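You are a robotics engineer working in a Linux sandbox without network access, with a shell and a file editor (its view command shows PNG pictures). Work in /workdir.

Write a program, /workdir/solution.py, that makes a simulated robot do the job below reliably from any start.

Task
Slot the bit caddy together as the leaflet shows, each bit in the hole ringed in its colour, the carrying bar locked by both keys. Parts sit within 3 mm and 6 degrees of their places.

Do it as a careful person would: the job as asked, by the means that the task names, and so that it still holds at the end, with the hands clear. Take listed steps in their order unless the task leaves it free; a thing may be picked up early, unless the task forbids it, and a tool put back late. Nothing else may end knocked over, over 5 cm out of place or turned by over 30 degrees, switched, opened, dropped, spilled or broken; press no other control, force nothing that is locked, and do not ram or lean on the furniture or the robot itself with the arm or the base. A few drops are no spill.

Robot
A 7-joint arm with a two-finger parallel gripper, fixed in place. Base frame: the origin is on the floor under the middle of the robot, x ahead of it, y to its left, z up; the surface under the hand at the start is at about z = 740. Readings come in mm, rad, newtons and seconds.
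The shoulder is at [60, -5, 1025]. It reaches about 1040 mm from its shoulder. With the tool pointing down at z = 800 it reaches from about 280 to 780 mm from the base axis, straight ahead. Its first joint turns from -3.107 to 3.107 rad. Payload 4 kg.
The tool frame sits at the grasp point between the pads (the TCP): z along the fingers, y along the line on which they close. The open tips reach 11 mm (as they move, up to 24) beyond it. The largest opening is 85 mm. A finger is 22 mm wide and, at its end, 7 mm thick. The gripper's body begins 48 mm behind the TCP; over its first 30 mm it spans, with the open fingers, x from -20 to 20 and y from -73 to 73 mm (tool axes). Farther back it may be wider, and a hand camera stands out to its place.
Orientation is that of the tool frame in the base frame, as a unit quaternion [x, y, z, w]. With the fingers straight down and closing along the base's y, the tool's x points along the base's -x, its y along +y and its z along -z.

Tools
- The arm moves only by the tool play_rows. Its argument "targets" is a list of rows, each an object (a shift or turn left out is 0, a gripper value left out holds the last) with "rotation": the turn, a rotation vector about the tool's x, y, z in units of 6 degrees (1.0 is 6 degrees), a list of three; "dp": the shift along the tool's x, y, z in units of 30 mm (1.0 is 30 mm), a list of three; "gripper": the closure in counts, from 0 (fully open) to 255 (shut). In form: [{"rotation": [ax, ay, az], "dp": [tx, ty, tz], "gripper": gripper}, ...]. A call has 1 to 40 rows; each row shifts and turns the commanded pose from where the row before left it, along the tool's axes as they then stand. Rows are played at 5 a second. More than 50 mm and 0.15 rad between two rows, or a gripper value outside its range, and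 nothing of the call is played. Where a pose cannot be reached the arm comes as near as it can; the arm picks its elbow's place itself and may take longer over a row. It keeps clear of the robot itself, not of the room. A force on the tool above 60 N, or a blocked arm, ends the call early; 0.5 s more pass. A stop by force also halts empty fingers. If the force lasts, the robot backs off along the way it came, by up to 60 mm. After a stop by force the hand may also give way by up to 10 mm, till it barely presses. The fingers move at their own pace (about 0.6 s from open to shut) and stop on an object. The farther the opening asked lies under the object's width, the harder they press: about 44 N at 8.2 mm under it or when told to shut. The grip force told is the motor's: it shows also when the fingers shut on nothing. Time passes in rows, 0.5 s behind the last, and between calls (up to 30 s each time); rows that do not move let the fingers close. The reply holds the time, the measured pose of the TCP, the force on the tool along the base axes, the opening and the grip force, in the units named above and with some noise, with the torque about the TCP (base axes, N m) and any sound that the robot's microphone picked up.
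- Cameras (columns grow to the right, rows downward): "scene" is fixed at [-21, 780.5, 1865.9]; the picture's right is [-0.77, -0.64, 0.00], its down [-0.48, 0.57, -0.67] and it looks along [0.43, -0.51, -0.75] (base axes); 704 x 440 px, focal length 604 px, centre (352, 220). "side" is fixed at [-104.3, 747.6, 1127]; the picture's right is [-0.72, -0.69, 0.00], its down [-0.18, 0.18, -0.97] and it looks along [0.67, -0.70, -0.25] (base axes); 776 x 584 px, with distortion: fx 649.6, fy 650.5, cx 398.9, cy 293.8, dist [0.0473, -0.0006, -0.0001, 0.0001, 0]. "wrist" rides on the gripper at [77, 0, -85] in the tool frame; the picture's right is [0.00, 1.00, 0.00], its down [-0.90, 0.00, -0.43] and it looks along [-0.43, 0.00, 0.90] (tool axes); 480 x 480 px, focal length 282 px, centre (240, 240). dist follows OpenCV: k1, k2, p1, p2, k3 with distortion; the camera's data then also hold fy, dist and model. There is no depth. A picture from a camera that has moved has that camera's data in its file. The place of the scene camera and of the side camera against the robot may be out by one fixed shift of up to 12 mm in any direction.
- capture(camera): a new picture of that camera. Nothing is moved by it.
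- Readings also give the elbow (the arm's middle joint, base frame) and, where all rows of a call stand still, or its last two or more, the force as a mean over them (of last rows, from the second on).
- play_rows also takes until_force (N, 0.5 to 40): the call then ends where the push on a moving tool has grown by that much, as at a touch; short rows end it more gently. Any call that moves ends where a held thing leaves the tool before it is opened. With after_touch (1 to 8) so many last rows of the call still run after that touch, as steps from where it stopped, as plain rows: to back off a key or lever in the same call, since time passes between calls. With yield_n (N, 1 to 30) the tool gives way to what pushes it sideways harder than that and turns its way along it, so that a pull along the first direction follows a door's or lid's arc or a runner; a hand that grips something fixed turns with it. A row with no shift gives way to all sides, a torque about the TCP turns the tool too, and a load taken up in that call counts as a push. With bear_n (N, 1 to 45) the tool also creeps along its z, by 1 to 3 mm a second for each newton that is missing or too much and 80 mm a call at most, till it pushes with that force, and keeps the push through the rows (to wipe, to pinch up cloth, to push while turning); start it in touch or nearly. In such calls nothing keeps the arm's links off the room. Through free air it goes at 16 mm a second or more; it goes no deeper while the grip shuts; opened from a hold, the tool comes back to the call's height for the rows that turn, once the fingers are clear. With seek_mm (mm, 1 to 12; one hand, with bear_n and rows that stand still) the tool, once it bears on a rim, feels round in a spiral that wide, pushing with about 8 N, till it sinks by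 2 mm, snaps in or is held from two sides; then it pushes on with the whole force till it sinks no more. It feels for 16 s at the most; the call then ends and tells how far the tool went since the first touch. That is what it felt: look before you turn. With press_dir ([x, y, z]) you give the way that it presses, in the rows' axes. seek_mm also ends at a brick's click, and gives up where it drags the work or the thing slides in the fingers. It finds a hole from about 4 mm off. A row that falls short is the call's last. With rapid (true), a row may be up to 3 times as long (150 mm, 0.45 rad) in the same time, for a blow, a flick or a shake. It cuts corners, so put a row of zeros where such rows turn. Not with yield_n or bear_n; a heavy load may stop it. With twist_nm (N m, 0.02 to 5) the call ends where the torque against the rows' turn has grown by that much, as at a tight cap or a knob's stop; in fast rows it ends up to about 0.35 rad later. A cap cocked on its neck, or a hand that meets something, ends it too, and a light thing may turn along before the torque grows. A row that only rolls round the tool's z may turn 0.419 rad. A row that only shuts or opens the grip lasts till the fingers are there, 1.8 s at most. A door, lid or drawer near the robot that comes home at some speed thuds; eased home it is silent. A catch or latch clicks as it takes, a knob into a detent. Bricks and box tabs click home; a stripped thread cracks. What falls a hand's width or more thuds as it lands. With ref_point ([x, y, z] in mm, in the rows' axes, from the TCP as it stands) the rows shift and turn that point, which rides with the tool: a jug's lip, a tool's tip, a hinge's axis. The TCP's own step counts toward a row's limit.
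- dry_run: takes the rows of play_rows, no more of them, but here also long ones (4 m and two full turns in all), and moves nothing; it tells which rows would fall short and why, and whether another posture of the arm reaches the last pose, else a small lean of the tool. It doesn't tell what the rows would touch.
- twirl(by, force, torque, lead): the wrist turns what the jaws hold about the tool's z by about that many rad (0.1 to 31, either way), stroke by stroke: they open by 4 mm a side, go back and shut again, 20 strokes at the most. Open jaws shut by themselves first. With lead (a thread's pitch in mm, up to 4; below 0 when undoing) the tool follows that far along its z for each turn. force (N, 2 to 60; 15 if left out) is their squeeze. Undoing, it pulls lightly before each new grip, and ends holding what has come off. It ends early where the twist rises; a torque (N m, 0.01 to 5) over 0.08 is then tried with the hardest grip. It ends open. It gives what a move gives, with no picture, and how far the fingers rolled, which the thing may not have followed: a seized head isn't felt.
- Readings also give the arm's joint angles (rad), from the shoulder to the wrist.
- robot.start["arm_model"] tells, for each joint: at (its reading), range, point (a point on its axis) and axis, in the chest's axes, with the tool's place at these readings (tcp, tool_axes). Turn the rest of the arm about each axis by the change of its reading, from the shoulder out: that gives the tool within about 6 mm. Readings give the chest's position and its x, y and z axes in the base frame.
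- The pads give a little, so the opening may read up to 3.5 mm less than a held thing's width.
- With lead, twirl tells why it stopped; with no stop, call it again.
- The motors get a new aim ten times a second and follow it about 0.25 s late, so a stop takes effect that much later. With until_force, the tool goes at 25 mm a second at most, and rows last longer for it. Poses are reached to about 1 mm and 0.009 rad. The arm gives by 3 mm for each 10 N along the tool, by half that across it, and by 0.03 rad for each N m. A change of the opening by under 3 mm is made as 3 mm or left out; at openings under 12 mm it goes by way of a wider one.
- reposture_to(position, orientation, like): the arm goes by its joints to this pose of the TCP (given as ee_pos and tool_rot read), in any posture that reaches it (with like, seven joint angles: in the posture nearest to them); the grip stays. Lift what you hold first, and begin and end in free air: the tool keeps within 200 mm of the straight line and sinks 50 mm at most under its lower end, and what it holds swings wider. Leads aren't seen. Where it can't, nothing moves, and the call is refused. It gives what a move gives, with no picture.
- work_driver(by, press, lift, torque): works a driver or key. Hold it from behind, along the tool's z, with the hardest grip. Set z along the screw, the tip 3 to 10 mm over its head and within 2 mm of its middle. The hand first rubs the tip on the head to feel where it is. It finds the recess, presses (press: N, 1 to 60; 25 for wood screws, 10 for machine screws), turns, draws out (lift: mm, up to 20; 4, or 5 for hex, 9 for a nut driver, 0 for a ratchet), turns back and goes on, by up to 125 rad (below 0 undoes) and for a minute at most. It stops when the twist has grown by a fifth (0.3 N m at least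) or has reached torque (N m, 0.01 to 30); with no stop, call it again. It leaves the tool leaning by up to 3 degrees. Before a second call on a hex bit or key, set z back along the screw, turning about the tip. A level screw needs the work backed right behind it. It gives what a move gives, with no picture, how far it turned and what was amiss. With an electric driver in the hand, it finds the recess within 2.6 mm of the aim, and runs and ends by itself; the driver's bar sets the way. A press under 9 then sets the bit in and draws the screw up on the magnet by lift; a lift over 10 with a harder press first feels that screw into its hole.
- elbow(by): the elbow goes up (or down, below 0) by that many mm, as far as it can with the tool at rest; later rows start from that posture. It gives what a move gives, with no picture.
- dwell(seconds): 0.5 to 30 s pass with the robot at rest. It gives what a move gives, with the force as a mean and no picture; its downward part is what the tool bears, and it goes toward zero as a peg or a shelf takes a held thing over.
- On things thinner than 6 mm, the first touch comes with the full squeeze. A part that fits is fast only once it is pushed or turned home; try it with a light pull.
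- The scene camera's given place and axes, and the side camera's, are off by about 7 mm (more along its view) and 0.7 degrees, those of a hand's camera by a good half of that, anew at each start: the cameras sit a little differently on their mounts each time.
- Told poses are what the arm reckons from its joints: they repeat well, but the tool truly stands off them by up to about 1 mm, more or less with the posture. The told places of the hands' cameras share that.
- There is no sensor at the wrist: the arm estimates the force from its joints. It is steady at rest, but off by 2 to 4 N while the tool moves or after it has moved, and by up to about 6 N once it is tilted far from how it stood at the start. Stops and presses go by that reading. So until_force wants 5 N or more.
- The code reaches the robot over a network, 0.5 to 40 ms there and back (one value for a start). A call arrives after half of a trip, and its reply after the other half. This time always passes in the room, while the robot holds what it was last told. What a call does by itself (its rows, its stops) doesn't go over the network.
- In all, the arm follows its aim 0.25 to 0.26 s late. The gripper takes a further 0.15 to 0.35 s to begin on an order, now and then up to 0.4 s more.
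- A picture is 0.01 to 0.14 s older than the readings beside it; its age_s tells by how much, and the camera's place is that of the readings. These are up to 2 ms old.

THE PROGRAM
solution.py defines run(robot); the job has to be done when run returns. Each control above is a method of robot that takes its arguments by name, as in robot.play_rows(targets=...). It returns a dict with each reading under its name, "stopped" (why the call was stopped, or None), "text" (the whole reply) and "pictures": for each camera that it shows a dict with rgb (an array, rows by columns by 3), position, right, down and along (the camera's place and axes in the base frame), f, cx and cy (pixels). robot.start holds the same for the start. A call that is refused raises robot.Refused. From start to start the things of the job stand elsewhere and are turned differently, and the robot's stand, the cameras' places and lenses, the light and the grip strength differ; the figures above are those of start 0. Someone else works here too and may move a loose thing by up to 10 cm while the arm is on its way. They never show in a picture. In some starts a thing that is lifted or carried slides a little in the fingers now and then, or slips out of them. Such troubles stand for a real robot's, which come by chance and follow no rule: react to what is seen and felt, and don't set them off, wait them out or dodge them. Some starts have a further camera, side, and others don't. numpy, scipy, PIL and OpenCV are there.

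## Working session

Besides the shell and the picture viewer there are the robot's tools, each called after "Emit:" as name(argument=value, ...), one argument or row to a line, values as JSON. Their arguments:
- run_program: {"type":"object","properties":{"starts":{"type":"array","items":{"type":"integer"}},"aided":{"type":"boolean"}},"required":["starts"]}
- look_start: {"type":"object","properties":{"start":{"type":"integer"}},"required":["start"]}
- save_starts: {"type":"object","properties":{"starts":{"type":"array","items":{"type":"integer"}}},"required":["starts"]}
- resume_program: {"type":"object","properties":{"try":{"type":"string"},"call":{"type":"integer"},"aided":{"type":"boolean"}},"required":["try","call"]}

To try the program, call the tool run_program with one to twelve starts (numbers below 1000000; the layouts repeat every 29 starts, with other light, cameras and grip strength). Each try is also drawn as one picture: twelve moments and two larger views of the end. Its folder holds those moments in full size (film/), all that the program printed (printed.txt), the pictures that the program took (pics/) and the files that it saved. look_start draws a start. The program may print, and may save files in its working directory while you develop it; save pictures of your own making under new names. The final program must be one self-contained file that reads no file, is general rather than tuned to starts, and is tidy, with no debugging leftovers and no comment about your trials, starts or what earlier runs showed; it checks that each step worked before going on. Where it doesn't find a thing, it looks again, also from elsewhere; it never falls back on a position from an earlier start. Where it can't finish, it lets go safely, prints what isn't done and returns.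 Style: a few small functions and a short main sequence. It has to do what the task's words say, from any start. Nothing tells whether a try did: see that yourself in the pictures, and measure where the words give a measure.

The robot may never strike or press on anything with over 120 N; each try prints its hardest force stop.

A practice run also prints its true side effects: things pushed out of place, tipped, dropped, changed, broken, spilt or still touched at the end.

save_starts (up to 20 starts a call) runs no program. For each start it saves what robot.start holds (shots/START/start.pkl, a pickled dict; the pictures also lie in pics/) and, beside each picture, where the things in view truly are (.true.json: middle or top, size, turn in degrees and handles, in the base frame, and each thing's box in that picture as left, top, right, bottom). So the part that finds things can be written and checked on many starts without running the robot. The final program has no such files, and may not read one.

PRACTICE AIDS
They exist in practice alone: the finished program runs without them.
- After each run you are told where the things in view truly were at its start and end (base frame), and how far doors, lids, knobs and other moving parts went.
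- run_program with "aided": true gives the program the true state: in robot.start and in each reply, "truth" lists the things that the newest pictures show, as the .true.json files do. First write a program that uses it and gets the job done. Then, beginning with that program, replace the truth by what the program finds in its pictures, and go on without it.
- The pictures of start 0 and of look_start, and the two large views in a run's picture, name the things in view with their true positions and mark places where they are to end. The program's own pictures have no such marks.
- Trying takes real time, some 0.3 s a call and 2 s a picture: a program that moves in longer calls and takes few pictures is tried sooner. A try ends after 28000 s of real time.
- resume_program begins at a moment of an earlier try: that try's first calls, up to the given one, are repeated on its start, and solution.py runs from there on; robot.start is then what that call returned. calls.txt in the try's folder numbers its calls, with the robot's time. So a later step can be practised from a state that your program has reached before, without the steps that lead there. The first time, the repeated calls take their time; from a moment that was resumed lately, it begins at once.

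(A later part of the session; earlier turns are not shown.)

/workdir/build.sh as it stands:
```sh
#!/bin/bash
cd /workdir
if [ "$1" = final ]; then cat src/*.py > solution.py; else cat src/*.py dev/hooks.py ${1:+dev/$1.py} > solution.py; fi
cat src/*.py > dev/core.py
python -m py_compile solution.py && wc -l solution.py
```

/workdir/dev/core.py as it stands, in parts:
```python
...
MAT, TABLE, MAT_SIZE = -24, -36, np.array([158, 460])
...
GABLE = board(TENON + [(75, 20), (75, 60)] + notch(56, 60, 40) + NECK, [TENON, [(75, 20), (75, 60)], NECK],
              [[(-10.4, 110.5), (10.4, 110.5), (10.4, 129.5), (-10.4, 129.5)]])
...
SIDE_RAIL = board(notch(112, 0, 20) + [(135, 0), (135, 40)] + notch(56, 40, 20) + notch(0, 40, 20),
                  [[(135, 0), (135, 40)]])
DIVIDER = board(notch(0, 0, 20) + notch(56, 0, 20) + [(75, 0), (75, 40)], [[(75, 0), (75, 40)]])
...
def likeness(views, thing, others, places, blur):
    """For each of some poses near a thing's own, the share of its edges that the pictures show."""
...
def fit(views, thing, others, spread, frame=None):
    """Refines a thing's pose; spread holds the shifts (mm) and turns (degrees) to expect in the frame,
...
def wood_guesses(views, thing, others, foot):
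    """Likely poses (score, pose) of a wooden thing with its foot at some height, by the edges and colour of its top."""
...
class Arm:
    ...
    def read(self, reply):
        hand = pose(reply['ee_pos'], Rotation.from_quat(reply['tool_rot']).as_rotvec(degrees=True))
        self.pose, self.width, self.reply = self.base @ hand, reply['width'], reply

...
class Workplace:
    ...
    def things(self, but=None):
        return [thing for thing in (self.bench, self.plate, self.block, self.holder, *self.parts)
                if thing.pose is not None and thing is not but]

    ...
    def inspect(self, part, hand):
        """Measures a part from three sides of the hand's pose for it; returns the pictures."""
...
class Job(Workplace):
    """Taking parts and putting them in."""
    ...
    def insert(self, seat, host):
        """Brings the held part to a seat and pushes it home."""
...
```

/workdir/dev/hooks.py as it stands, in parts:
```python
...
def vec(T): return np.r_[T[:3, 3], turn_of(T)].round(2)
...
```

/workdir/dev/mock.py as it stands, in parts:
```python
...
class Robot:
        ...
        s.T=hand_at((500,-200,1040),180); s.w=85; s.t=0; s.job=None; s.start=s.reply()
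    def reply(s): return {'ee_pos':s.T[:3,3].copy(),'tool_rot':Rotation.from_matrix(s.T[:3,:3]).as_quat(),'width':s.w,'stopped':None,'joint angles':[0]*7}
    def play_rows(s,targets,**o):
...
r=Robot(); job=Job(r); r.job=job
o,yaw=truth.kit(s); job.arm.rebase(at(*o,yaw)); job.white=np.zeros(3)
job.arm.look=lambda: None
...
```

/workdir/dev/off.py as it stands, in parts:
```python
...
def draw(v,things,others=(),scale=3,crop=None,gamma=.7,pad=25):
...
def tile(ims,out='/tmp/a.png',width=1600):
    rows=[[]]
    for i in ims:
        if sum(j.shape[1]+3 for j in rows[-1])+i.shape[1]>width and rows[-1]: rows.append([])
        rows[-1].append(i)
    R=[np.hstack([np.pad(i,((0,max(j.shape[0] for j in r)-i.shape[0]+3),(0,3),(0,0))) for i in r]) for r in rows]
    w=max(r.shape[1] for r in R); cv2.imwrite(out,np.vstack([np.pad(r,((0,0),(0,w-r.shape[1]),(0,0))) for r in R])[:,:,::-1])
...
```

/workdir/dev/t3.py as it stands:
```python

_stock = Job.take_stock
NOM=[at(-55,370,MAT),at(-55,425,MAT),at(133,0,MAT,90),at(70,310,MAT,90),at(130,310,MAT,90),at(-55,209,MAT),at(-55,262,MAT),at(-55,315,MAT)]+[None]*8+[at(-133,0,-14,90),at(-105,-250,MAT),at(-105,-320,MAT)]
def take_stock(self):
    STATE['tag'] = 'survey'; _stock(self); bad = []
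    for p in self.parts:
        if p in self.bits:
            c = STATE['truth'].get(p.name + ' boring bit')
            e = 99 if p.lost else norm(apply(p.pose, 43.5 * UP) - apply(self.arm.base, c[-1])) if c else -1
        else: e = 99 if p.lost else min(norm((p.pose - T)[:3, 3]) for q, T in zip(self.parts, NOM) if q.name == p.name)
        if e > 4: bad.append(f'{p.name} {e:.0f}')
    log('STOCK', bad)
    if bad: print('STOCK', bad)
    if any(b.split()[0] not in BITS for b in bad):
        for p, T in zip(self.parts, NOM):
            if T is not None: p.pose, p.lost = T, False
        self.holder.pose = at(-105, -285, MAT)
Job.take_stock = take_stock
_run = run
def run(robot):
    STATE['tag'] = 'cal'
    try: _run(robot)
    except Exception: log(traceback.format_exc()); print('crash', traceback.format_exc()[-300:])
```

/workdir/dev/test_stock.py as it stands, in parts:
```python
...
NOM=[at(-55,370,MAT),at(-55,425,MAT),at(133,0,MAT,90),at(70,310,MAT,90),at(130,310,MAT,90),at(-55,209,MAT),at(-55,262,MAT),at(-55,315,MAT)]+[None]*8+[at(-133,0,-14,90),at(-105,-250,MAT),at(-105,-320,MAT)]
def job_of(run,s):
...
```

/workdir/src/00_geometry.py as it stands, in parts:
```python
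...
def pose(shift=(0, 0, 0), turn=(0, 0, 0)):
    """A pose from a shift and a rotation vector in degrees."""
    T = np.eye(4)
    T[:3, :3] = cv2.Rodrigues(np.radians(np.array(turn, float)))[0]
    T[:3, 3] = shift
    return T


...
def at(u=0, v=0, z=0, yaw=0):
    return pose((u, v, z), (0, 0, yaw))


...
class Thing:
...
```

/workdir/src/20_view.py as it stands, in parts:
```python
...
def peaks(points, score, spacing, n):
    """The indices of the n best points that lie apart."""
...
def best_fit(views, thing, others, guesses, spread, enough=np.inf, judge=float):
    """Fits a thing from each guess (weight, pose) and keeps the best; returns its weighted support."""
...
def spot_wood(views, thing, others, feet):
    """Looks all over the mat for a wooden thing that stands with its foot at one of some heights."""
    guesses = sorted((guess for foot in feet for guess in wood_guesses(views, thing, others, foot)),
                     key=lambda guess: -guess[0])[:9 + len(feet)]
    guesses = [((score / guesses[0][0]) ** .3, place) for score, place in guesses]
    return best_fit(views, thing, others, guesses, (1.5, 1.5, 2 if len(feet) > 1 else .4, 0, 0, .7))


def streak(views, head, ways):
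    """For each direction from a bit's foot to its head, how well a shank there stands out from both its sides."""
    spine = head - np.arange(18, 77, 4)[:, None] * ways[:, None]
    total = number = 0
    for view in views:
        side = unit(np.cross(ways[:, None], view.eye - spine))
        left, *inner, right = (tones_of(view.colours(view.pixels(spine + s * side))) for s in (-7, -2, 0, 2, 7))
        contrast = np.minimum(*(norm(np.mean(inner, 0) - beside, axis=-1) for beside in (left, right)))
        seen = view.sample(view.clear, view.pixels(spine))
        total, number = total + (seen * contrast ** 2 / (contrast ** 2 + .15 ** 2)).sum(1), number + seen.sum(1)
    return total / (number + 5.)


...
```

```bash
cd /workdir/dev && cat > /tmp/st253b.py <<'E'
import sys; sys.path.insert(0,'/workdir/dev')
from test_stock import *
j,V=job_of('014',253)
T=[Thing(n,s,p) for n,s,p in [('sr',SIDE_RAIL,NOM[3]),('sr',SIDE_RAIL,NOM[4]),('d',DIVIDER,NOM[5]),('d',DIVIDER,NOM[6]),('d',DIVIDER,NOM[7]),('g',GABLE,NOM[0]),('g',GABLE,NOM[1])]]
rm=lambda v: draw(v,[T[0],T[3]],T,scale=1,crop=(0,0,480,480))
tile([rm(v) for v in V[:4]],width=1000)
for t in T: print(t.name,[round(fit([v],t,T,np.zeros(6)),2) for v in V[:5]], round(fit(V,t,[],(1.5,1.5,.4,0,0,.7)),2),round(fit(V,t,T,(1.5,1.5,.4,0,0,.7)),2))
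E
rm -f /tmp/a.png; OMP_NUM_THREADS=1 python /tmp/st253b.py
```

```text
sr [np.float64(0.59), np.float64(0.47), np.float64(0.76), np.float64(0.72), np.float64(0.71)] 0.74 0.75
sr [np.float64(0.52), np.float64(0.51), np.float64(0.75), np.float64(0.72), np.float64(0.67)] 0.78 0.78
d [np.float64(0.78), np.float64(0.76), np.float64(0.83), np.float64(0.38), np.float64(0.41)] 0.8 0.8
d [np.float64(0.64), np.float64(0.9), np.float64(0.88), np.float64(0.54), np.float64(0.48)] 0.85 0.85
d [np.float64(0.54), np.float64(0.65), np.float64(0.74), np.float64(0.43), np.float64(0.51)] 0.7 0.71
g [np.float64(0.56), np.float64(0.74), np.float64(0.62), np.float64(0.41), np.float64(0.0)] 0.62 0.61
g [np.float64(0.29), np.float64(0.76), np.float64(0.15), np.float64(0.41), np.float64(0.0)] 0.66 0.68
```

View /tmp/a.png

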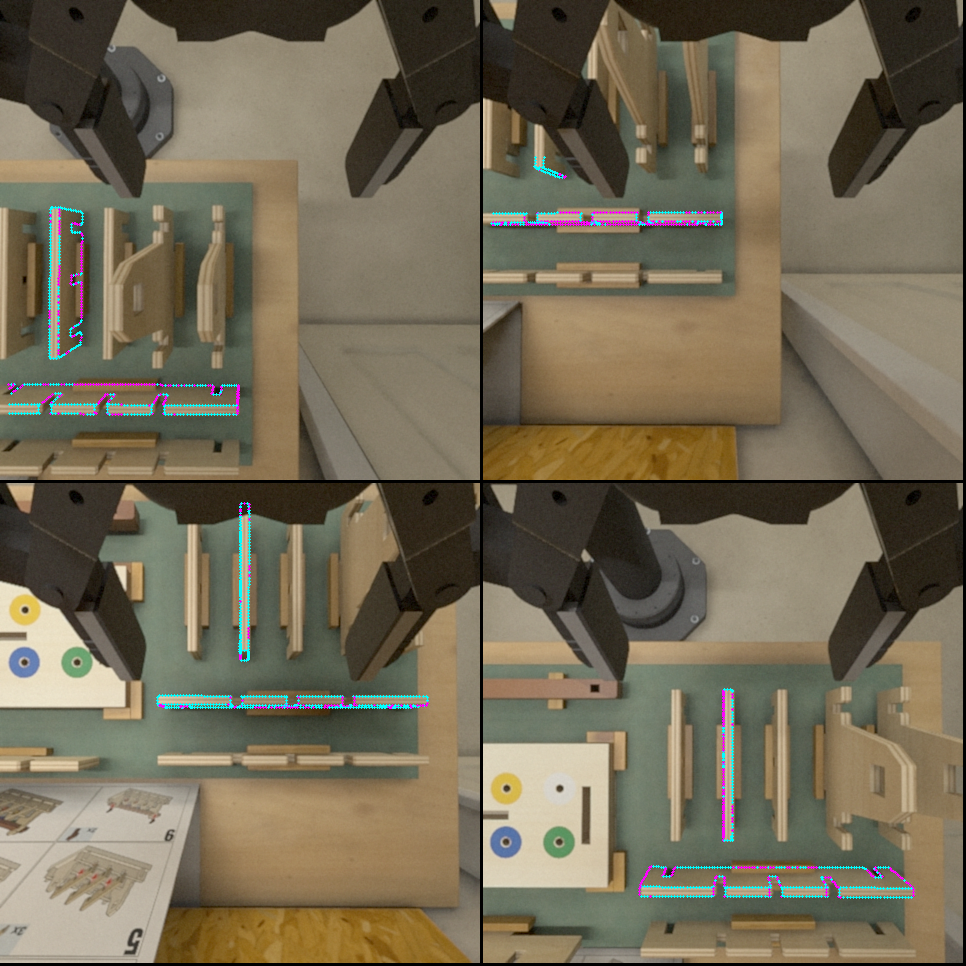

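```bash
cd /workdir && diff src_014/20_view.py src/20_view.py | sed -n 1,140p
```

```text
16c16
<     """A picture of the wrist camera, with the pose and opening of the hand that took it."""
---
>     """A picture of the wrist camera, with the pose and opening of the hand and the tones of the white plate."""
18,19c18,19
<     def __init__(self, picture, hand, opening):
<         self.rgb, self.maps = picture['rgb'], {}
---
>     def __init__(self, picture, hand, opening, white):
>         self.rgb, self.white, self.maps = picture['rgb'], white, {}
42c42,54
<     def shows(self, points, others=()):
---
>     def paint(self, *names):
>         """For each pixel, from 0 to 255, how surely it shows one of these paints or backdrops."""
>         if names not in self.maps:
>             tones, odds = self.tones() - self.white.astype('f4'), {}
>             for name, paint in ({name: bit[2] for name, bit in BITS.items()} | BACKDROPS).items():
>                 tone = tones_of(np.array(paint)).astype('f4')
>                 width = np.array([.1 + .22 * norm(tone[:2])] * 2 + [.4], 'f4')
>                 odds[name] = np.exp(-.5 * (tones - tone) ** 2 @ width ** -2)
>             share = sum(odds[name] for name in names) / (sum(odds.values()) + .02)
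>             self.maps[names] = (255 * share * self.clear).astype('u1')
>         return self.maps[names]
> 
>     def shows(self, points, others=(), owner=None):
45c57,58
<             seen &= ~other.hides(points, self.eye, 1 if other is self.hand else -.3)
---
>             if other is not owner:
>                 seen &= ~other.hides(points, self.eye, 1 if other is self.hand else -.3)
52,53c65
<         seen = ~thing.shape.hides(points, eye, -.3)
<         seen &= self.shows(apply(thing.pose, points), [other for other in others if other is not thing])
---
>         seen = ~thing.shape.hides(points, eye, -.3) & self.shows(apply(thing.pose, points), others, thing)
139a152,164
> def tint(views, thing, others, places):
>     """For each of some poses near a bit's own, how well its head has its paint and its foot is no dark hole."""
>     if thing.name not in BITS:
>         return np.ones(len(places))
>     paint, dark = [np.full((len(places), 1), .4)], [np.zeros((len(places), 1))]
>     for view in views:
>         head, foot = (view.pixels(apply(places, points[view.shows(apply(thing.pose, points), others, thing)]))
>                       for points in (thing.shape.head, thing.shape.foot))
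>         paint.append(view.sample(view.paint(thing.name), head) / 255)
>         dark.append((view.white[2] - 1 - tones_of(view.sample(view.rgb, foot) + VEIL)[..., 2]).clip(0, .3))
>     return (.4 + 1.5 * np.hstack(paint).mean(1).clip(0, .4)) * (1 - np.hstack(dark).mean(1))
> 
> 
160c185,186
<         merit = likeness(views, thing, others, places, blur) - .003 * (crowd ** 2 @ (spread > 0))
---
>         merit = likeness(views, thing, others, places, blur) * tint(views, thing, others, places)
>         merit -= .003 * (crowd ** 2 @ (spread > 0))
167,179c193,194
<     return adjust(views, thing, others, put, spread, (2, 1.5, 1.5), elite[0])
< 
< 
< def paint_share(view, white, names):
<     """For each pixel, how surely it shows one of these paints or backdrops."""
<     tones = view.tones() - white.astype('f4')
<     paints = {key: bit[2] for key, bit in BITS.items()} | BACKDROPS
<     odds = {}
<     for key, paint in paints.items():
<         tone = tones_of(np.array(paint))
<         width = np.r_[[.1 + .22 * norm(tone[:2])] * 2, .4]
<         odds[key] = np.exp(-.5 * (tones - tone.astype('f4')) ** 2 @ (width ** -2).astype('f4'))
<     return (sum(odds[name] for name in names) / (sum(odds.values()) + .02) * view.clear).astype('f4')
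---
>     support = adjust(views, thing, others, put, spread, (2, 1.5, 1.5), elite[0])
>     return support * tint(views, thing, others, thing.pose[None])[0]
211,213c226,228
< def spot_wood(views, white, thing, others):
<     """Looks all over the mat for a wooden thing that stands on it, by the edges and colour of its top."""
<     brim, foot = min(thing.shape.corners[:, 2].max(), 60), MAT + 10 * (thing.shape is BAR)
---
> def wood_guesses(views, thing, others, foot):
>     """Likely poses (score, pose) of a wooden thing with its foot at some height, by the edges and colour of its top."""
>     brim = min(thing.shape.corners[:, 2].max(), 60)
217c232
<     colour = cv2.dilate(pooled(views, [paint_share(view, white, woods) for view in views], plane), np.ones((5, 5)))
---
>     colour = cv2.dilate(pooled(views, [view.paint(*woods) for view in views], plane) / 255, np.ones((5, 5)))
220c235
<             colour *= other.distance(plane * (1, 1, 0) + other.middle[2] * UP) > 5
---
>             colour *= other.distance(plane * (1, 1, 0) + np.clip(other.middle[2], foot + 8, foot + brim) * UP) > 4
231,232c246,254
<     guesses = [((score[i] / score.max()) ** .3, at(*places[i], foot, yaws[i])) for i in peaks(places, score, 12, 8)]
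<     return best_fit(views, thing, others, guesses, (1.5, 1.5, .4, 0, 0, .7))
---
>     return [(score[i], at(*places[i], foot, yaws[i])) for i in peaks(places, score, 7, 10)]
> 
> 
> def spot_wood(views, thing, others, feet):
>     """Looks all over the mat for a wooden thing that stands with its foot at one of some heights."""
>     guesses = sorted((guess for foot in feet for guess in wood_guesses(views, thing, others, foot)),
>                      key=lambda guess: -guess[0])[:9 + len(feet)]
>     guesses = [((score / guesses[0][0]) ** .3, place) for score, place in guesses]
>     return best_fit(views, thing, others, guesses, (1.5, 1.5, 2 if len(feet) > 1 else .4, 0, 0, .7))
259,261c281,283
< def spot_bit(views, white, bit, others, points, holes=()):
<     """Looks for a bit that has its head at one of the points or stands in one of the holes."""
<     shares, blobs = [], []
---
> def spot_bit(views, bit, others, points, holes=()):
>     """Looks for a bit that has its head at one of the points, stands in one of the holes or is where it was."""
>     blobs = []
264,266c286,287
<         share = paint_share(view, white, [bit.name])
<         shares.append(cv2.GaussianBlur(share, (0, 0), .4 * size))
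<         blobs.append(shares[-1] - cv2.GaussianBlur(share, (0, 0), 2 * size))
---
>         share = view.paint(bit.name).astype('f4') / 255
>         blobs.append(cv2.GaussianBlur(share, (0, 0), .4 * size) - cv2.GaussianBlur(share, (0, 0), 2 * size))
272c293
<         paint = min(1, pooled(views, shares, head) / .3) ** .5
---
>         paint = tint(views, bit, others, bit.pose[None])[0] ** .5
280a302
>     guesses += [] if bit.pose is None else [bit.pose]
```

```bash
cd /workdir/dev && cat > /tmp/st253c.py <<'E'
import sys; sys.path.insert(0,'/workdir/dev')
from test_stock import *
import inspect
src=inspect.getsource(core.wood_guesses).replace('7, 10)','7, 60)'); exec(src,core.__dict__)
j,V=job_of('014',253)
j.block.pose=at(30,-310,MAT); j.bar.pose=NOM[16]; j.parts[3].pose=NOM[4]
for idx,true in ((4,NOM[3]),(7,NOM[6])):
    p=j.parts[idx]
    t=time.time(); G=core.wood_guesses(V,p,j.things(p),MAT); print(time.time()-t); t=time.time()
    R=[]
    for sc,T in G:
        p.pose=T; R.append((sc,likeness(V,p,j.things(p),T[None],1.2)[0],likeness(V,p,j.things(p),T[None],2.5)[0],T))
    print(time.time()-t)
    for k,r in enumerate(R):
        if k<14 or norm((r[3]-true)[:3,3])<10 or r[1]>sorted(x[1] for x in R)[-8]: print(k,np.round(r[:3],2),vec(r[3])[[0,1,5]].round(), '<<<' if norm((r[3]-true)[:3,3])<10 else '')
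    p.pose=true
    for i in (0,1,2,5,6): j.parts[i].pose=NOM[i if i!=6 else 7]
E
OMP_NUM_THREADS=1 python /tmp/st253c.py
```

```text
3.1618521213531494
4.419215202331543
0 [15.96  0.31  0.49] [144.   2.  90.] 
1 [15.77  0.31  0.48] [144.  -6.  90.] 
2 [15.72  0.31  0.49] [144.  10.  90.] 
3 [15.29  0.3   0.47] [144.  18.  90.] 
4 [15.24  0.3   0.47] [144. -14.  90.] 
5 [15.14  0.29  0.47] [144.  26.  90.] 
6 [15.    0.3   0.49] [144.  34.  90.] 
7 [14.94  0.28  0.46] [144. -22.  90.] 
8 [14.73  0.32  0.5 ] [144.  44.  90.] 
9 [14.67  0.3   0.48] [144. -30.  90.] 
10 [14.59  0.31  0.49] [144.  52.  90.] 
11 [14.52  0.69  0.81] [ 70. 310.  90.] <<<
12 [14.5   0.3   0.48] [144. -44.  90.] 
13 [14.37  0.29  0.47] [144. -54.  90.] 
44 [12.63  0.42  0.58] [144. 314.  90.] 
47 [12.58  0.43  0.58] [144. 322.  90.] 
49 [12.52  0.41  0.55] [144. 306.  90.] 
53 [12.4   0.6   0.71] [ 70. 320.  90.] 
55 [12.3   0.57  0.68] [ 70. 302.  90.] <<<
56 [12.27  0.41  0.56] [144. 330.  90.] 
0.940833568572998
4.508606910705566
0 [10.67  0.51  0.64] [144. 322.  90.] 
1 [10.58  0.51  0.64] [144. 310.  90.] 
2 [10.52  0.49  0.62] [144. 334.  90.] 
3 [10.41  0.49  0.64] [144. 302.  90.] 
4 [10.34  0.49  0.65] [144. 292.  90.] 
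5 [10.26  0.48  0.62] [144. 342.  90.] 
6 [10.18  0.45  0.6 ] [144. 358.  90.] 
7 [10.09  0.44  0.6 ] [144. 350.  90.] 
8 [10.05  0.49  0.64] [144. 284.  90.] 
9 [9.84 0.49 0.65] [144. 274.  90.] 
10 [9.67 0.71 0.8 ] [-54. 264.   0.] <<<
11 [9.67 0.44 0.58] [144. 366.  90.] 
12 [9.31 0.5  0.65] [144. 266.  90.] 
13 [9.25 0.41 0.58] [144. 374.  90.] 
14 [9.09 0.55 0.66] [-62. 264.   0.] <<<
15 [9.05 0.52 0.61] [-46. 264.   0.] <<<
19 [8.61 0.58 0.66] [-70. 264.   0.] 
31 [8.31 0.57 0.66] [-78. 264.   0.] 
32 [8.25 0.56 0.64] [-54. 254.   0.] <<<
```

```bash
cd /workdir && python - <<'E'
import re
f='src/20_view.py'; s=open(f).read()
s=s.replace("peaks(places, score, 7, 10)]","peaks(places, score, 7, 50)]")
old=s[s.index('def spot_wood'):s.index('def streak')]
new='''def spot_wood(views, thing, others, feet):
    """Looks all over the mat for a wooden thing that stands with its foot at one of some heights."""
    def promise(guess):
        weight, thing.pose = guess
        return weight * likeness(views, thing, others, thing.pose[None], 1.2)[0]

    guesses = sorted((guess for foot in feet for guess in wood_guesses(views, thing, others, foot)),
                     key=lambda guess: -guess[0])[:50 + 5 * len(feet)]
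    guesses = sorted((((score / guesses[0][0]) ** .3, place) for score, place in guesses), key=promise)
    return best_fit(views, thing, others, guesses[-4:], (1.5, 1.5, 2 if len(feet) > 1 else .4, 0, 0, .7))


'''
s=s.replace(old,new); open(f,'w').write(s)
E
./build.sh t3; cd dev; (OMP_NUM_THREADS=1 python test_stock.py 014 253 135 235 239 242 > /tmp/o1 2>&1 &  OMP_NUM_THREADS=1 python test_stock.py 014 249 250 252 254 >/tmp/o2 2>&1; wait); cat /tmp/o1 /tmp/o2
```

```text
1468 solution.py
253 100s blk 0.74/1 gab 0.67/1 gab 0.61/1 ten 0.80/1 sid 0.78/1 sid 0.72/1 div 0.80/1 div 0.79/1 div 0.70/1 bla 0.92/2 pur* 0.64/1 blu* 0.62/0 gre* 0.67/2 red 1.00/1 ora 0.97/2 yel 0.99/2 whi 0.93/2 bar 0.81/1 key 0.67/1 key 0.71/1
135 104s blk 0.94/2 gab 0.80/2 gab 0.81/1 ten 0.84/1 sid 0.89/2 sid 0.85/2 div 0.92/2 div 0.86/2 div 0.83/2 bla* 0.77/2 pur* 0.73/2 blu* 0.77/3 gre* 0.72/3 red 1.09/3 ora 1.11/1 yel 1.12/3 whi 1.07/3 bar 0.89/2 key 0.80/2 key 0.69/2
235 105s blk 0.92/1 gab 0.76/1 gab 0.69/1 ten 0.84/1 sid 0.84/1 sid 0.71/1 div 0.85/1 div 0.82/1 div 0.78/1 bla* 0.63/2 pur* 0.64/1 blu* 0.72/1 gre* 0.63/2 red 1.02/1 ora 1.02/1 yel 1.03/2 whi 0.99/1 bar 0.89/1 key 0.75/1 key 0.68/1
239 93s blk 0.93/0 gab 0.81/1 gab 0.74/1 ten 0.90/1 sid 0.88/1 sid 0.86/1 div 0.90/1 div 0.87/1 div 0.84/1 bla* 0.71/2 pur* 0.69/2 blu 1.00/1 gre* 0.68/1 red 1.05/2 ora 1.06/2 yel 1.07/1 whi 1.04/1 bar 0.80/1 key 0.74/0 key 0.72/0
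242 85s blk 0.89/1 gab 0.79/1 gab 0.82/1 ten 0.91/1 sid 0.89/1 sid 0.84/1 div 0.89/1 div 0.86/1 div 0.84/1 bla 1.02/1 pur 1.06/1 blu 0.63/2 gre* 0.71/2 red 1.08/1 ora 1.06/1 yel 1.09/1 whi 1.06/1 bar 0.94/1 key 0.81/1 key 0.75/1
249 110s blk 0.94/1 gab 0.81/1 gab 0.81/2 ten 0.87/0 sid 0.84/1 sid 0.81/1 div 0.93/1 div 0.90/1 div 0.83/1 bla* 0.76/0 pur* 0.74/0 blu* 0.75/1 gre* 0.67/0 red 1.10/1 ora 1.10/1 yel 1.12/1 whi 1.05/1 bar 0.84/1 key 0.77/1 key 0.76/1
250 97s blk 0.9/1 gab 0.81/1 gab 0.76/1 ten 0.87/1 sid 0.93/2 sid 0.91/2 div 0.91/1 div 0.89/1 div 0.85/2 bla 0.61/2 pur 1.07/1 blu* 0.75/2 gre* 0.74/1 red 1.09/1 ora 1.09/1 yel 1.11/1 whi 1.08/1 bar 0.85/1 key 0.76/1 key 0.74/1
252 103s blk 0.94/1 gab 0.83/1 gab 0.85/1 ten 0.93/1 sid 0.90/1 sid 0.92/1 div 0.95/1 div 0.91/1 div 0.90/1 bla* 0.76/1 pur* 0.81/1 blu* 0.82/1 gre* 0.72/1 red 1.13/1 ora 1.12/1 yel 1.13/1 whi 1.13/1 bar 0.88/1 key 0.83/0 key 0.80/1
254 94s blk 0.87/2 gab 0.69/1 gab 0.69/1 ten 0.79/1 sid 0.77/1 sid 0.70/1 div 0.87/0 div 0.85/1 div 0.82/1 bla* 0.55/2 pur 0.96/2 blu* 0.69/1 gre* 0.63/2 red 0.99/2 ora 1.00/2 yel 0.97/2 whi 0.98/2 bar 0.77/1 key 0.78/2 key 0.67/1
```

```bash
cd /workdir && python - <<'E'
f='dev/mock.py'; s=open(f).read()
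s=s.replace("'joint angles':[0]*7","'joint angles':[0,0,0,0,0,1,0]").replace("job.white=np.zeros(3)","job.arm.white=np.zeros(3)")
open(f,'w').write(s)
E
cd dev; OMP_NUM_THREADS=1 timeout 500 python mock.py 0 2>&1 | tail -50 | cut -c1-200
```

```text
  plan 0.7 w 9 [-4.3  0.  43. ] [ 0.17  0.   -0.98] src [ 70. 306.  19.  10.  -0.  90.  32.] dst [-56.  -4.  43.  10.  -0.  90.   5.] 20
===== side rail
  plan 0.8 w 9 [-4.3  0.  43. ] [ 0.17  0.   -0.98] src [130. 306.  19.  10.  -0.  90.  29.] dst [56. -4. 43. 10. -0. 90.  4.] 20
  plan 0.8 w 9 [-4.3  0.  43. ] [ 0.17  0.   -0.98] src [130. 306.  19.  10.  -0.  90.  29.] dst [56. -4. 43. 10. -0. 90.  4.] 20
===== divider
  plan 3.3 w 9 [-29.4   0.   43.8] [ 0.34  0.   -0.94] src [-84. 209.  20.   0. -20.   0.  32.] dst [-29. -56.  44.   0. -20.   0.  -2.] 20
  plan 3.3 w 9 [-29.4   0.   43.8] [ 0.34  0.   -0.94] src [-84. 209.  20.   0. -20.   0.  32.] dst [-29. -56.  44.   0. -20.   0.  -2.] 20
===== divider
  plan 2.0 w 9 [-25.3   0.   43. ] [ 0.17  0.   -0.98] src [-80. 262.  19.   0. -10.   0.  36.] dst [-25.   0.  43.   0. -10.   0.   5.] 20
  plan 2.0 w 9 [-25.3   0.   43. ] [ 0.17  0.   -0.98] src [-80. 262.  19.   0. -10.   0.  36.] dst [-25.   0.  43.   0. -10.   0.   5.] 20
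===== divider
  plan 3.2 w 9 [-29.4   0.   43.8] [ 0.34  0.   -0.94] src [-84. 315.  20.   0. -20.   0.  41.] dst [-29.  56.  44.   0. -20.   0.  12.] 20
  plan 3.2 w 9 [-29.4   0.   43.8] [ 0.34  0.   -0.94] src [-84. 315.  20.   0. -20.   0.  41.] dst [-29.  56.  44.   0. -20.   0.  12.] 20
===== black
  plan 2.2 w 35.0 [ 0.   0.  85.3] [ 0.  0. -1.] src [  65. -341.   61.    0.   -0.  -30.  -28.] dst [ 28. -84.  65.   0.  -0.  60.  -5.] 20
  plan 2.2 w 35.0 [ 0.   0.  85.3] [ 0.  0. -1.] src [  65. -341.   61.    0.   -0.  -30.  -28.] dst [ 28. -84.  65.   0.  -0.  60.  -5.] 20
===== purple
  plan 2.1 w 30 [ 0.   0.  85.7] [ 0.  0. -1.] src [  -5. -279.   62.    0.   -0.  -30.  -26.] dst [ 28. -28.  66.   0.  -0.   0.   1.] 20
  plan 2.1 w 30 [ 0.   0.  85.7] [ 0.  0. -1.] src [  -5. -279.   62.    0.   -0.  -30.  -26.] dst [ 28. -28.  66.   0.  -0.   0.   1.] 20
===== blue
  plan 1.1 w 26 [ 0.  0. 86.] [ 0.  0. -1.] src [  65. -217.   62.    0.   -0.  -15.  -18.] dst [28. 28. 66.  0. -0.  0.  7.] 20
  plan 1.1 w 26 [ 0.  0. 86.] [ 0.  0. -1.] src [  65. -217.   62.    0.   -0.  -15.  -18.] dst [28. 28. 66.  0. -0.  0.  7.] 20
===== green
  plan 1.4 w 22 [ 0.   0.  86.3] [ 0.  0. -1.] src [  -5. -403.   62.    0.   -0.  -30.  -37.] dst [ 28.  84.  66.   0.  -0. -75.  13.] 20
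  plan 1.4 w 22 [ 0.   0.  86.3] [ 0.  0. -1.] src [  -5. -403.   62.    0.   -0.  -30.  -37.] dst [ 28.  84.  66.   0.  -0. -75.  13.] 20
===== red
  plan 1.5 w 20 [ 0.   0.  86.3] [ 0.  0. -1.] src [  -5. -217.   62.    0.   -0.    0.  -20.] dst [-28. -84.  66.   0.  -0.  90.  -5.] 20
  plan 1.5 w 20 [ 0.   0.  86.3] [ 0.  0. -1.] src [  -5. -217.   62.    0.   -0.    0.  -20.] dst [-28. -84.  66.   0.  -0.  90.  -5.] 20
===== orange
  plan 1.4 w 18 [ 0.   0.  86.4] [ 0.  0. -1.] src [  65. -403.   62.    0.   -0.  -30.  -33.] dst [-28. -28.  66.   0.  -0.   0.   1.] 20
  plan 1.4 w 18 [ 0.   0.  86.4] [ 0.  0. -1.] src [  65. -403.   62.    0.   -0.  -30.  -33.] dst [-28. -28.  66.   0.  -0.   0.   1.] 20
===== yellow
  plan 1.2 w 15.0 [ 0.   0.  86.5] [ 0.  0. -1.] src [  -5. -341.   62.    0.   -0.  -30.  -32.] dst [-28.  28.  66.   0.  -0.   0.   8.] 20
  plan 1.2 w 15.0 [ 0.   0.  86.5] [ 0.  0. -1.] src [  -5. -341.   62.    0.   -0.  -30.  -32.] dst [-28.  28.  66.   0.  -0.   0.   8.] 20
===== white
  plan 1.1 w 12 [ 0.   0.  86.5] [ 0.  0. -1.] src [  65. -279.   62.    0.   -0.  -30.  -23.] dst [-28.  84.  66.   0.  -0. -90.  15.] 20
  plan 1.1 w 12 [ 0.   0.  86.5] [ 0.  0. -1.] src [  65. -279.   62.    0.   -0.  -30.  -23.] dst [-28.  84.  66.   0.  -0. -90.  15.] 20
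===== bar
  plan 2.1 w 20 [-32.2   0.   20.6] [ 0.5  -0.   -0.87] src [-133.   32.    7.  -30.    0.   90.   11.] dst [  -0. -144.  112.   30.   -0.  -90.  -12.] 149.5
  plan 2.1 w 20 [-32.2   0.   20.6] [ 0.5  -0.   -0.87] src [-133.   32.    7.  -30.    0.   90.   11.] dst [  -0. -144.  112.   30.   -0.  -90.  -12.] 149.5
===== bar
  plan 1.0 w 20 [69.7  0.  20.7] [ 0.42 -0.   -0.91] src [  0. -42. 112.  25.  -0. -90.  -0.] dst [  0.  70. 112.  25.  -0. -90.  13.] 37.5
  plan 1.0 w 20 [69.7  0.  20.7] [ 0.42 -0.   -0.91] src [  0. -42. 112.  25.  -0. -90.  -0.] dst [  0.  70. 112.  25.  -0. -90.  13.] 37.5
===== key
  plan 1.9 w 26 [ 0.  8. 47.] [ 0.  0. -1.] src [-105. -258.   23.    0.   -0.  -90.  -30.] dst [  0. 130. 127.   0.  -0.  90.  19.] 28.5
  plan 1.9 w 26 [ 0.  8. 47.] [ 0.  0. -1.] src [-105. -258.   23.    0.   -0.  -90.  -30.] dst [  0. 130. 127.   0.  -0.  90.  19.] 28.5
===== key
  plan 1.9 w 26 [ 0.  8. 47.] [ 0.  0. -1.] src [-105. -328.   23.    0.   -0.  -90.  -37.] dst [  -0. -130.  127.    0.   -0.  -90.  -10.] 28.5
  plan 1.9 w 26 [ 0.  8. 47.] [ 0.  0. -1.] src [-105. -328.   23.    0.   -0.  -90.  -37.] dst [  -0. -130.  127.    0.   -0.  -90.  -10.] 28.5
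done 643.0000000000075 32.09377360343933
```

```bash
cd /workdir && cat dev/t3.py > dev/t4.py && cat >> dev/t4.py <<'E'
Job.stand_up_bits = lambda self: None
_assemble = Job.assemble
def assemble(self, part):
    if part.name in ('gable', 'bar', 'key'): _assemble(self, part)
Job.assemble = assemble
E
./build.sh t4
```

```text
1473 solution.py
```

Emit:
run_program(
  starts=[252,253,239,242],
  aided=true,
)

```text
start 252: the program ran to its end; ended at 986 s after 499 calls; force stops 0; side effects: none; picture: runs/015_start252/film.png
truly, at the start (base frame, mm): gable end middle [445.0, 360.0, 826.0], turned 0.0 degrees; long side rail middle [570.0, 245.0, 772.0], turned -90.0 degrees; gable end middle [445.0, 305.0, 826.0], turned 0.0 degrees; long side rail middle [630.0, 245.0, 772.0], turned -90.0 degrees; tenoned rail middle [633.0, -65.0, 782.0], turned -90.0 degrees; cross divider middle [445.0, 250.0, 772.0], turned 0.0 degrees; cross divider middle [445.0, 197.0, 772.0], turned 0.0 degrees; cross divider middle [445.0, 144.0, 772.0], turned 0.0 degrees; white boring bit middle [565.0, -344.0, 795.0], turned -90.0 degrees; yellow boring bit middle [495.0, -406.0, 795.0], turned -90.0 degrees; orange boring bit middle [565.0, -468.0, 795.0], turned -90.0 degrees; red boring bit middle [495.0, -282.0, 795.0], turned -90.0 degrees; green boring bit middle [551.0, -569.0, 748.0], turned -64.0 degrees; blue boring bit middle [628.0, -252.0, 761.0], turned -125.0 degrees; purple boring bit middle [446.0, -335.0, 762.0], turned -164.0 degrees; black boring bit middle [635.0, -416.0, 762.0], turned -54.0 degrees
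truly, at the end (base frame, mm): gable end middle [500.0, 47.0, 830.0], turned 0.0 degrees; long side rail middle [570.0, 245.0, 772.0], turned -90.0 degrees; gable end middle [501.0, -176.0, 830.0], turned 0.0 degrees; long side rail middle [630.0, 245.0, 772.0], turned -90.0 degrees; tenoned rail middle [633.0, -65.0, 782.0], turned -90.0 degrees; cross divider middle [445.0, 250.0, 772.0], turned 0.0 degrees; cross divider middle [445.0, 197.0, 772.0], turned 0.0 degrees; cross divider middle [445.0, 144.0, 772.0], turned 0.0 degrees; white boring bit middle [565.0, -344.0, 795.0], turned -90.0 degrees; yellow boring bit middle [495.0, -406.0, 795.0], turned -90.0 degrees; orange boring bit middle [565.0, -468.0, 795.0], turned -90.0 degrees; red boring bit middle [495.0, -282.0, 795.0], turned -90.0 degrees; green boring bit middle [551.0, -569.0, 748.0], turned -64.0 degrees; blue boring bit middle [628.0, -252.0, 761.0], turned -125.0 degrees; purple boring bit middle [446.0, -335.0, 762.0], turned -164.0 degrees; black boring bit middle [634.0, -415.0, 762.0], turned -55.0 degrees
Trying again: the key does not go in.
Trying again: the key is not where it was.
Trying again: the key is not where it was.
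Trying again: the key is not where it was.
Trying again: the fingers missed the key.
Trying again: the key is not where it was.
Trying again: the fingers missed the key.
Stopped: the key could not be put in. Not in place: tenoned rail, side rail, side rail, divider, divider, divider, black, purple, blue, green, red, orange, yellow, white, key, key

start 253: the program ran to its end; ended at 330 s after 184 calls; force stops 0; side effects: none; picture: runs/015_start253/film.png
truly, at the start (base frame, mm): gable end middle [545.0, 460.0, 826.0], turned 0.0 degrees; long side rail middle [670.0, 345.0, 772.0], turned -90.0 degrees; gable end middle [545.0, 405.0, 826.0], turned 0.0 degrees; long side rail middle [730.0, 345.0, 772.0], turned -90.0 degrees; tenoned rail middle [733.0, 35.0, 782.0], turned -90.0 degrees; cross divider middle [545.0, 350.0, 772.0], turned 0.0 degrees; cross divider middle [545.0, 297.0, 772.0], turned 0.0 degrees; cross divider middle [545.0, 244.0, 772.0], turned 0.0 degrees; white boring bit middle [665.0, -244.0, 795.0], turned -90.0 degrees; yellow boring bit middle [595.0, -306.0, 795.0], turned -90.0 degrees; orange boring bit middle [665.0, -368.0, 795.0], turned -90.0 degrees; red boring bit middle [595.0, -182.0, 795.0], turned -90.0 degrees; green boring bit middle [567.0, -414.0, 758.0], turned -149.0 degrees; blue boring bit middle [678.0, -93.0, 779.0], turned 20.0 degrees; purple boring bit middle [569.0, -231.0, 778.0], turned 143.0 degrees; black boring bit middle [665.0, -306.0, 795.0], turned -90.0 degrees
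truly, at the end (base frame, mm): gable end middle [600.0, -76.0, 830.0], turned 0.0 degrees; long side rail middle [670.0, 345.0, 772.0], turned -90.0 degrees; gable end middle [600.0, 148.0, 830.0], turned 0.0 degrees; long side rail middle [730.0, 345.0, 772.0], turned -90.0 degrees; tenoned rail middle [733.0, 35.0, 782.0], turned -90.0 degrees; cross divider middle [545.0, 350.0, 772.0], turned 0.0 degrees; cross divider middle [545.0, 297.0, 772.0], turned 0.0 degrees; cross divider middle [545.0, 244.0, 772.0], turned 0.0 degrees; white boring bit middle [665.0, -244.0, 795.0], turned -90.0 degrees; yellow boring bit middle [595.0, -306.0, 795.0], turned -90.0 degrees; orange boring bit middle [665.0, -368.0, 795.0], turned -90.0 degrees; red boring bit middle [595.0, -182.0, 795.0], turned -90.0 degrees; green boring bit middle [567.0, -414.0, 758.0], turned -149.0 degrees; blue boring bit middle [680.0, -94.0, 779.0], turned 17.0 degrees; purple boring bit middle [569.0, -231.0, 777.0], turned 143.0 degrees; black boring bit middle [665.0, -306.0, 795.0], turned -90.0 degrees
The caddy is complete.

start 239: the program ran to its end; ended at 323 s after 184 calls; force stops 0; side effects: none; picture: runs/015_start239/film.png
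truly, at the start (base frame, mm): gable end middle [569.0, -60.0, 826.0], turned -45.0 degrees; long side rail middle [576.0, -230.0, 772.0], turned -135.0 degrees; gable end middle [530.0, -99.0, 826.0], turned -45.0 degrees; long side rail middle [619.0, -272.0, 772.0], turned -135.0 degrees; tenoned rail middle [402.0, -494.0, 782.0], turned -135.0 degrees; cross divider middle [491.0, -138.0, 772.0], turned -45.0 degrees; cross divider middle [454.0, -175.0, 772.0], turned -45.0 degrees; cross divider middle [416.0, -213.0, 772.0], turned -45.0 degrees; white boring bit middle [156.0, -643.0, 795.0], turned -135.0 degrees; yellow boring bit middle [63.0, -637.0, 795.0], turned -135.0 degrees; orange boring bit middle [68.0, -730.0, 795.0], turned -135.0 degrees; red boring bit middle [150.0, -549.0, 795.0], turned -135.0 degrees; green boring bit middle [-2.0, -709.0, 760.0], turned -133.0 degrees; blue boring bit middle [200.0, -599.0, 795.0], turned -135.0 degrees; purple boring bit middle [67.0, -563.0, 762.0], turned -40.0 degrees; black boring bit middle [180.0, -730.0, 757.0], turned 5.0 degrees
truly, at the end (base frame, mm): gable end middle [228.0, -479.0, 830.0], turned -45.0 degrees; long side rail middle [576.0, -230.0, 772.0], turned -135.0 degrees; gable end middle [387.0, -320.0, 830.0], turned -45.0 degrees; long side rail middle [619.0, -272.0, 772.0], turned -135.0 degrees; tenoned rail middle [402.0, -494.0, 782.0], turned -135.0 degrees; cross divider middle [491.0, -138.0, 772.0], turned -45.0 degrees; cross divider middle [454.0, -175.0, 772.0], turned -45.0 degrees; cross divider middle [416.0, -213.0, 772.0], turned -45.0 degrees; white boring bit middle [156.0, -643.0, 795.0], turned -135.0 degrees; yellow boring bit middle [63.0, -637.0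, 795.0], turned -135.0 degrees; orange boring bit middle [68.0, -730.0, 795.0], turned -135.0 degrees; red boring bit middle [151.0, -549.0, 795.0], turned -135.0 degrees; green boring bit middle [-2.0, -709.0, 760.0], turned -133.0 degrees; blue boring bit middle [200.0, -599.0, 795.0], turned -135.0 degrees; purple boring bit middle [67.0, -563.0, 762.0], turned -40.0 degrees; black boring bit middle [180.0, -730.0, 757.0], turned 5.0 degrees
The caddy is complete.

start 242: the program ran to its end; ended at 316 s after 182 calls; force stops 0; side effects: none; picture: runs/015_start242/film.png
truly, at the start (base frame, mm): gable end middle [495.0, 460.0, 826.0], turned 0.0 degrees; long side rail middle [620.0, 345.0, 772.0], turned -90.0 degrees; gable end middle [495.0, 405.0, 826.0], turned 0.0 degrees; long side rail middle [680.0, 345.0, 772.0], turned -90.0 degrees; tenoned rail middle [683.0, 35.0, 782.0], turned -90.0 degrees; cross divider middle [495.0, 350.0, 772.0], turned 0.0 degrees; cross divider middle [495.0, 297.0, 772.0], turned 0.0 degrees; cross divider middle [495.0, 244.0, 772.0], turned 0.0 degrees; white boring bit middle [615.0, -244.0, 795.0], turned -90.0 degrees; yellow boring bit middle [545.0, -306.0, 795.0], turned -90.0 degrees; orange boring bit middle [615.0, -368.0, 795.0], turned -90.0 degrees; red boring bit middle [545.0, -182.0, 795.0], turned -90.0 degrees; green boring bit middle [474.0, -409.0, 760.0], turned -82.0 degrees; blue boring bit middle [710.0, -213.0, 783.0], turned -27.0 degrees; purple boring bit middle [545.0, -244.0, 795.0], turned -90.0 degrees; black boring bit middle [615.0, -306.0, 795.0], turned -90.0 degrees
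truly, at the end (base frame, mm): gable end middle [550.0, 147.0, 830.0], turned 0.0 degrees; long side rail middle [620.0, 345.0, 772.0], turned -90.0 degrees; gable end middle [550.0, -77.0, 830.0], turned 0.0 degrees; long side rail middle [680.0, 345.0, 772.0], turned -90.0 degrees; tenoned rail middle [683.0, 35.0, 782.0], turned -90.0 degrees; cross divider middle [495.0, 350.0, 772.0], turned 0.0 degrees; cross divider middle [495.0, 297.0, 772.0], turned 0.0 degrees; cross divider middle [495.0, 244.0, 772.0], turned 0.0 degrees; white boring bit middle [615.0, -244.0, 795.0], turned -90.0 degrees; yellow boring bit middle [545.0, -306.0, 795.0], turned -90.0 degrees; orange boring bit middle [615.0, -368.0, 795.0], turned -90.0 degrees; red boring bit middle [545.0, -182.0, 795.0], turned -90.0 degrees; green boring bit middle [474.0, -409.0, 760.0], turned -82.0 degrees; blue boring bit middle [710.0, -213.0, 783.0], turned -27.0 degrees; purple boring bit middle [545.0, -244.0, 795.0], turned -90.0 degrees; black boring bit middle [615.0, -306.0, 795.0], turned -90.0 degrees
The caddy is complete.
```

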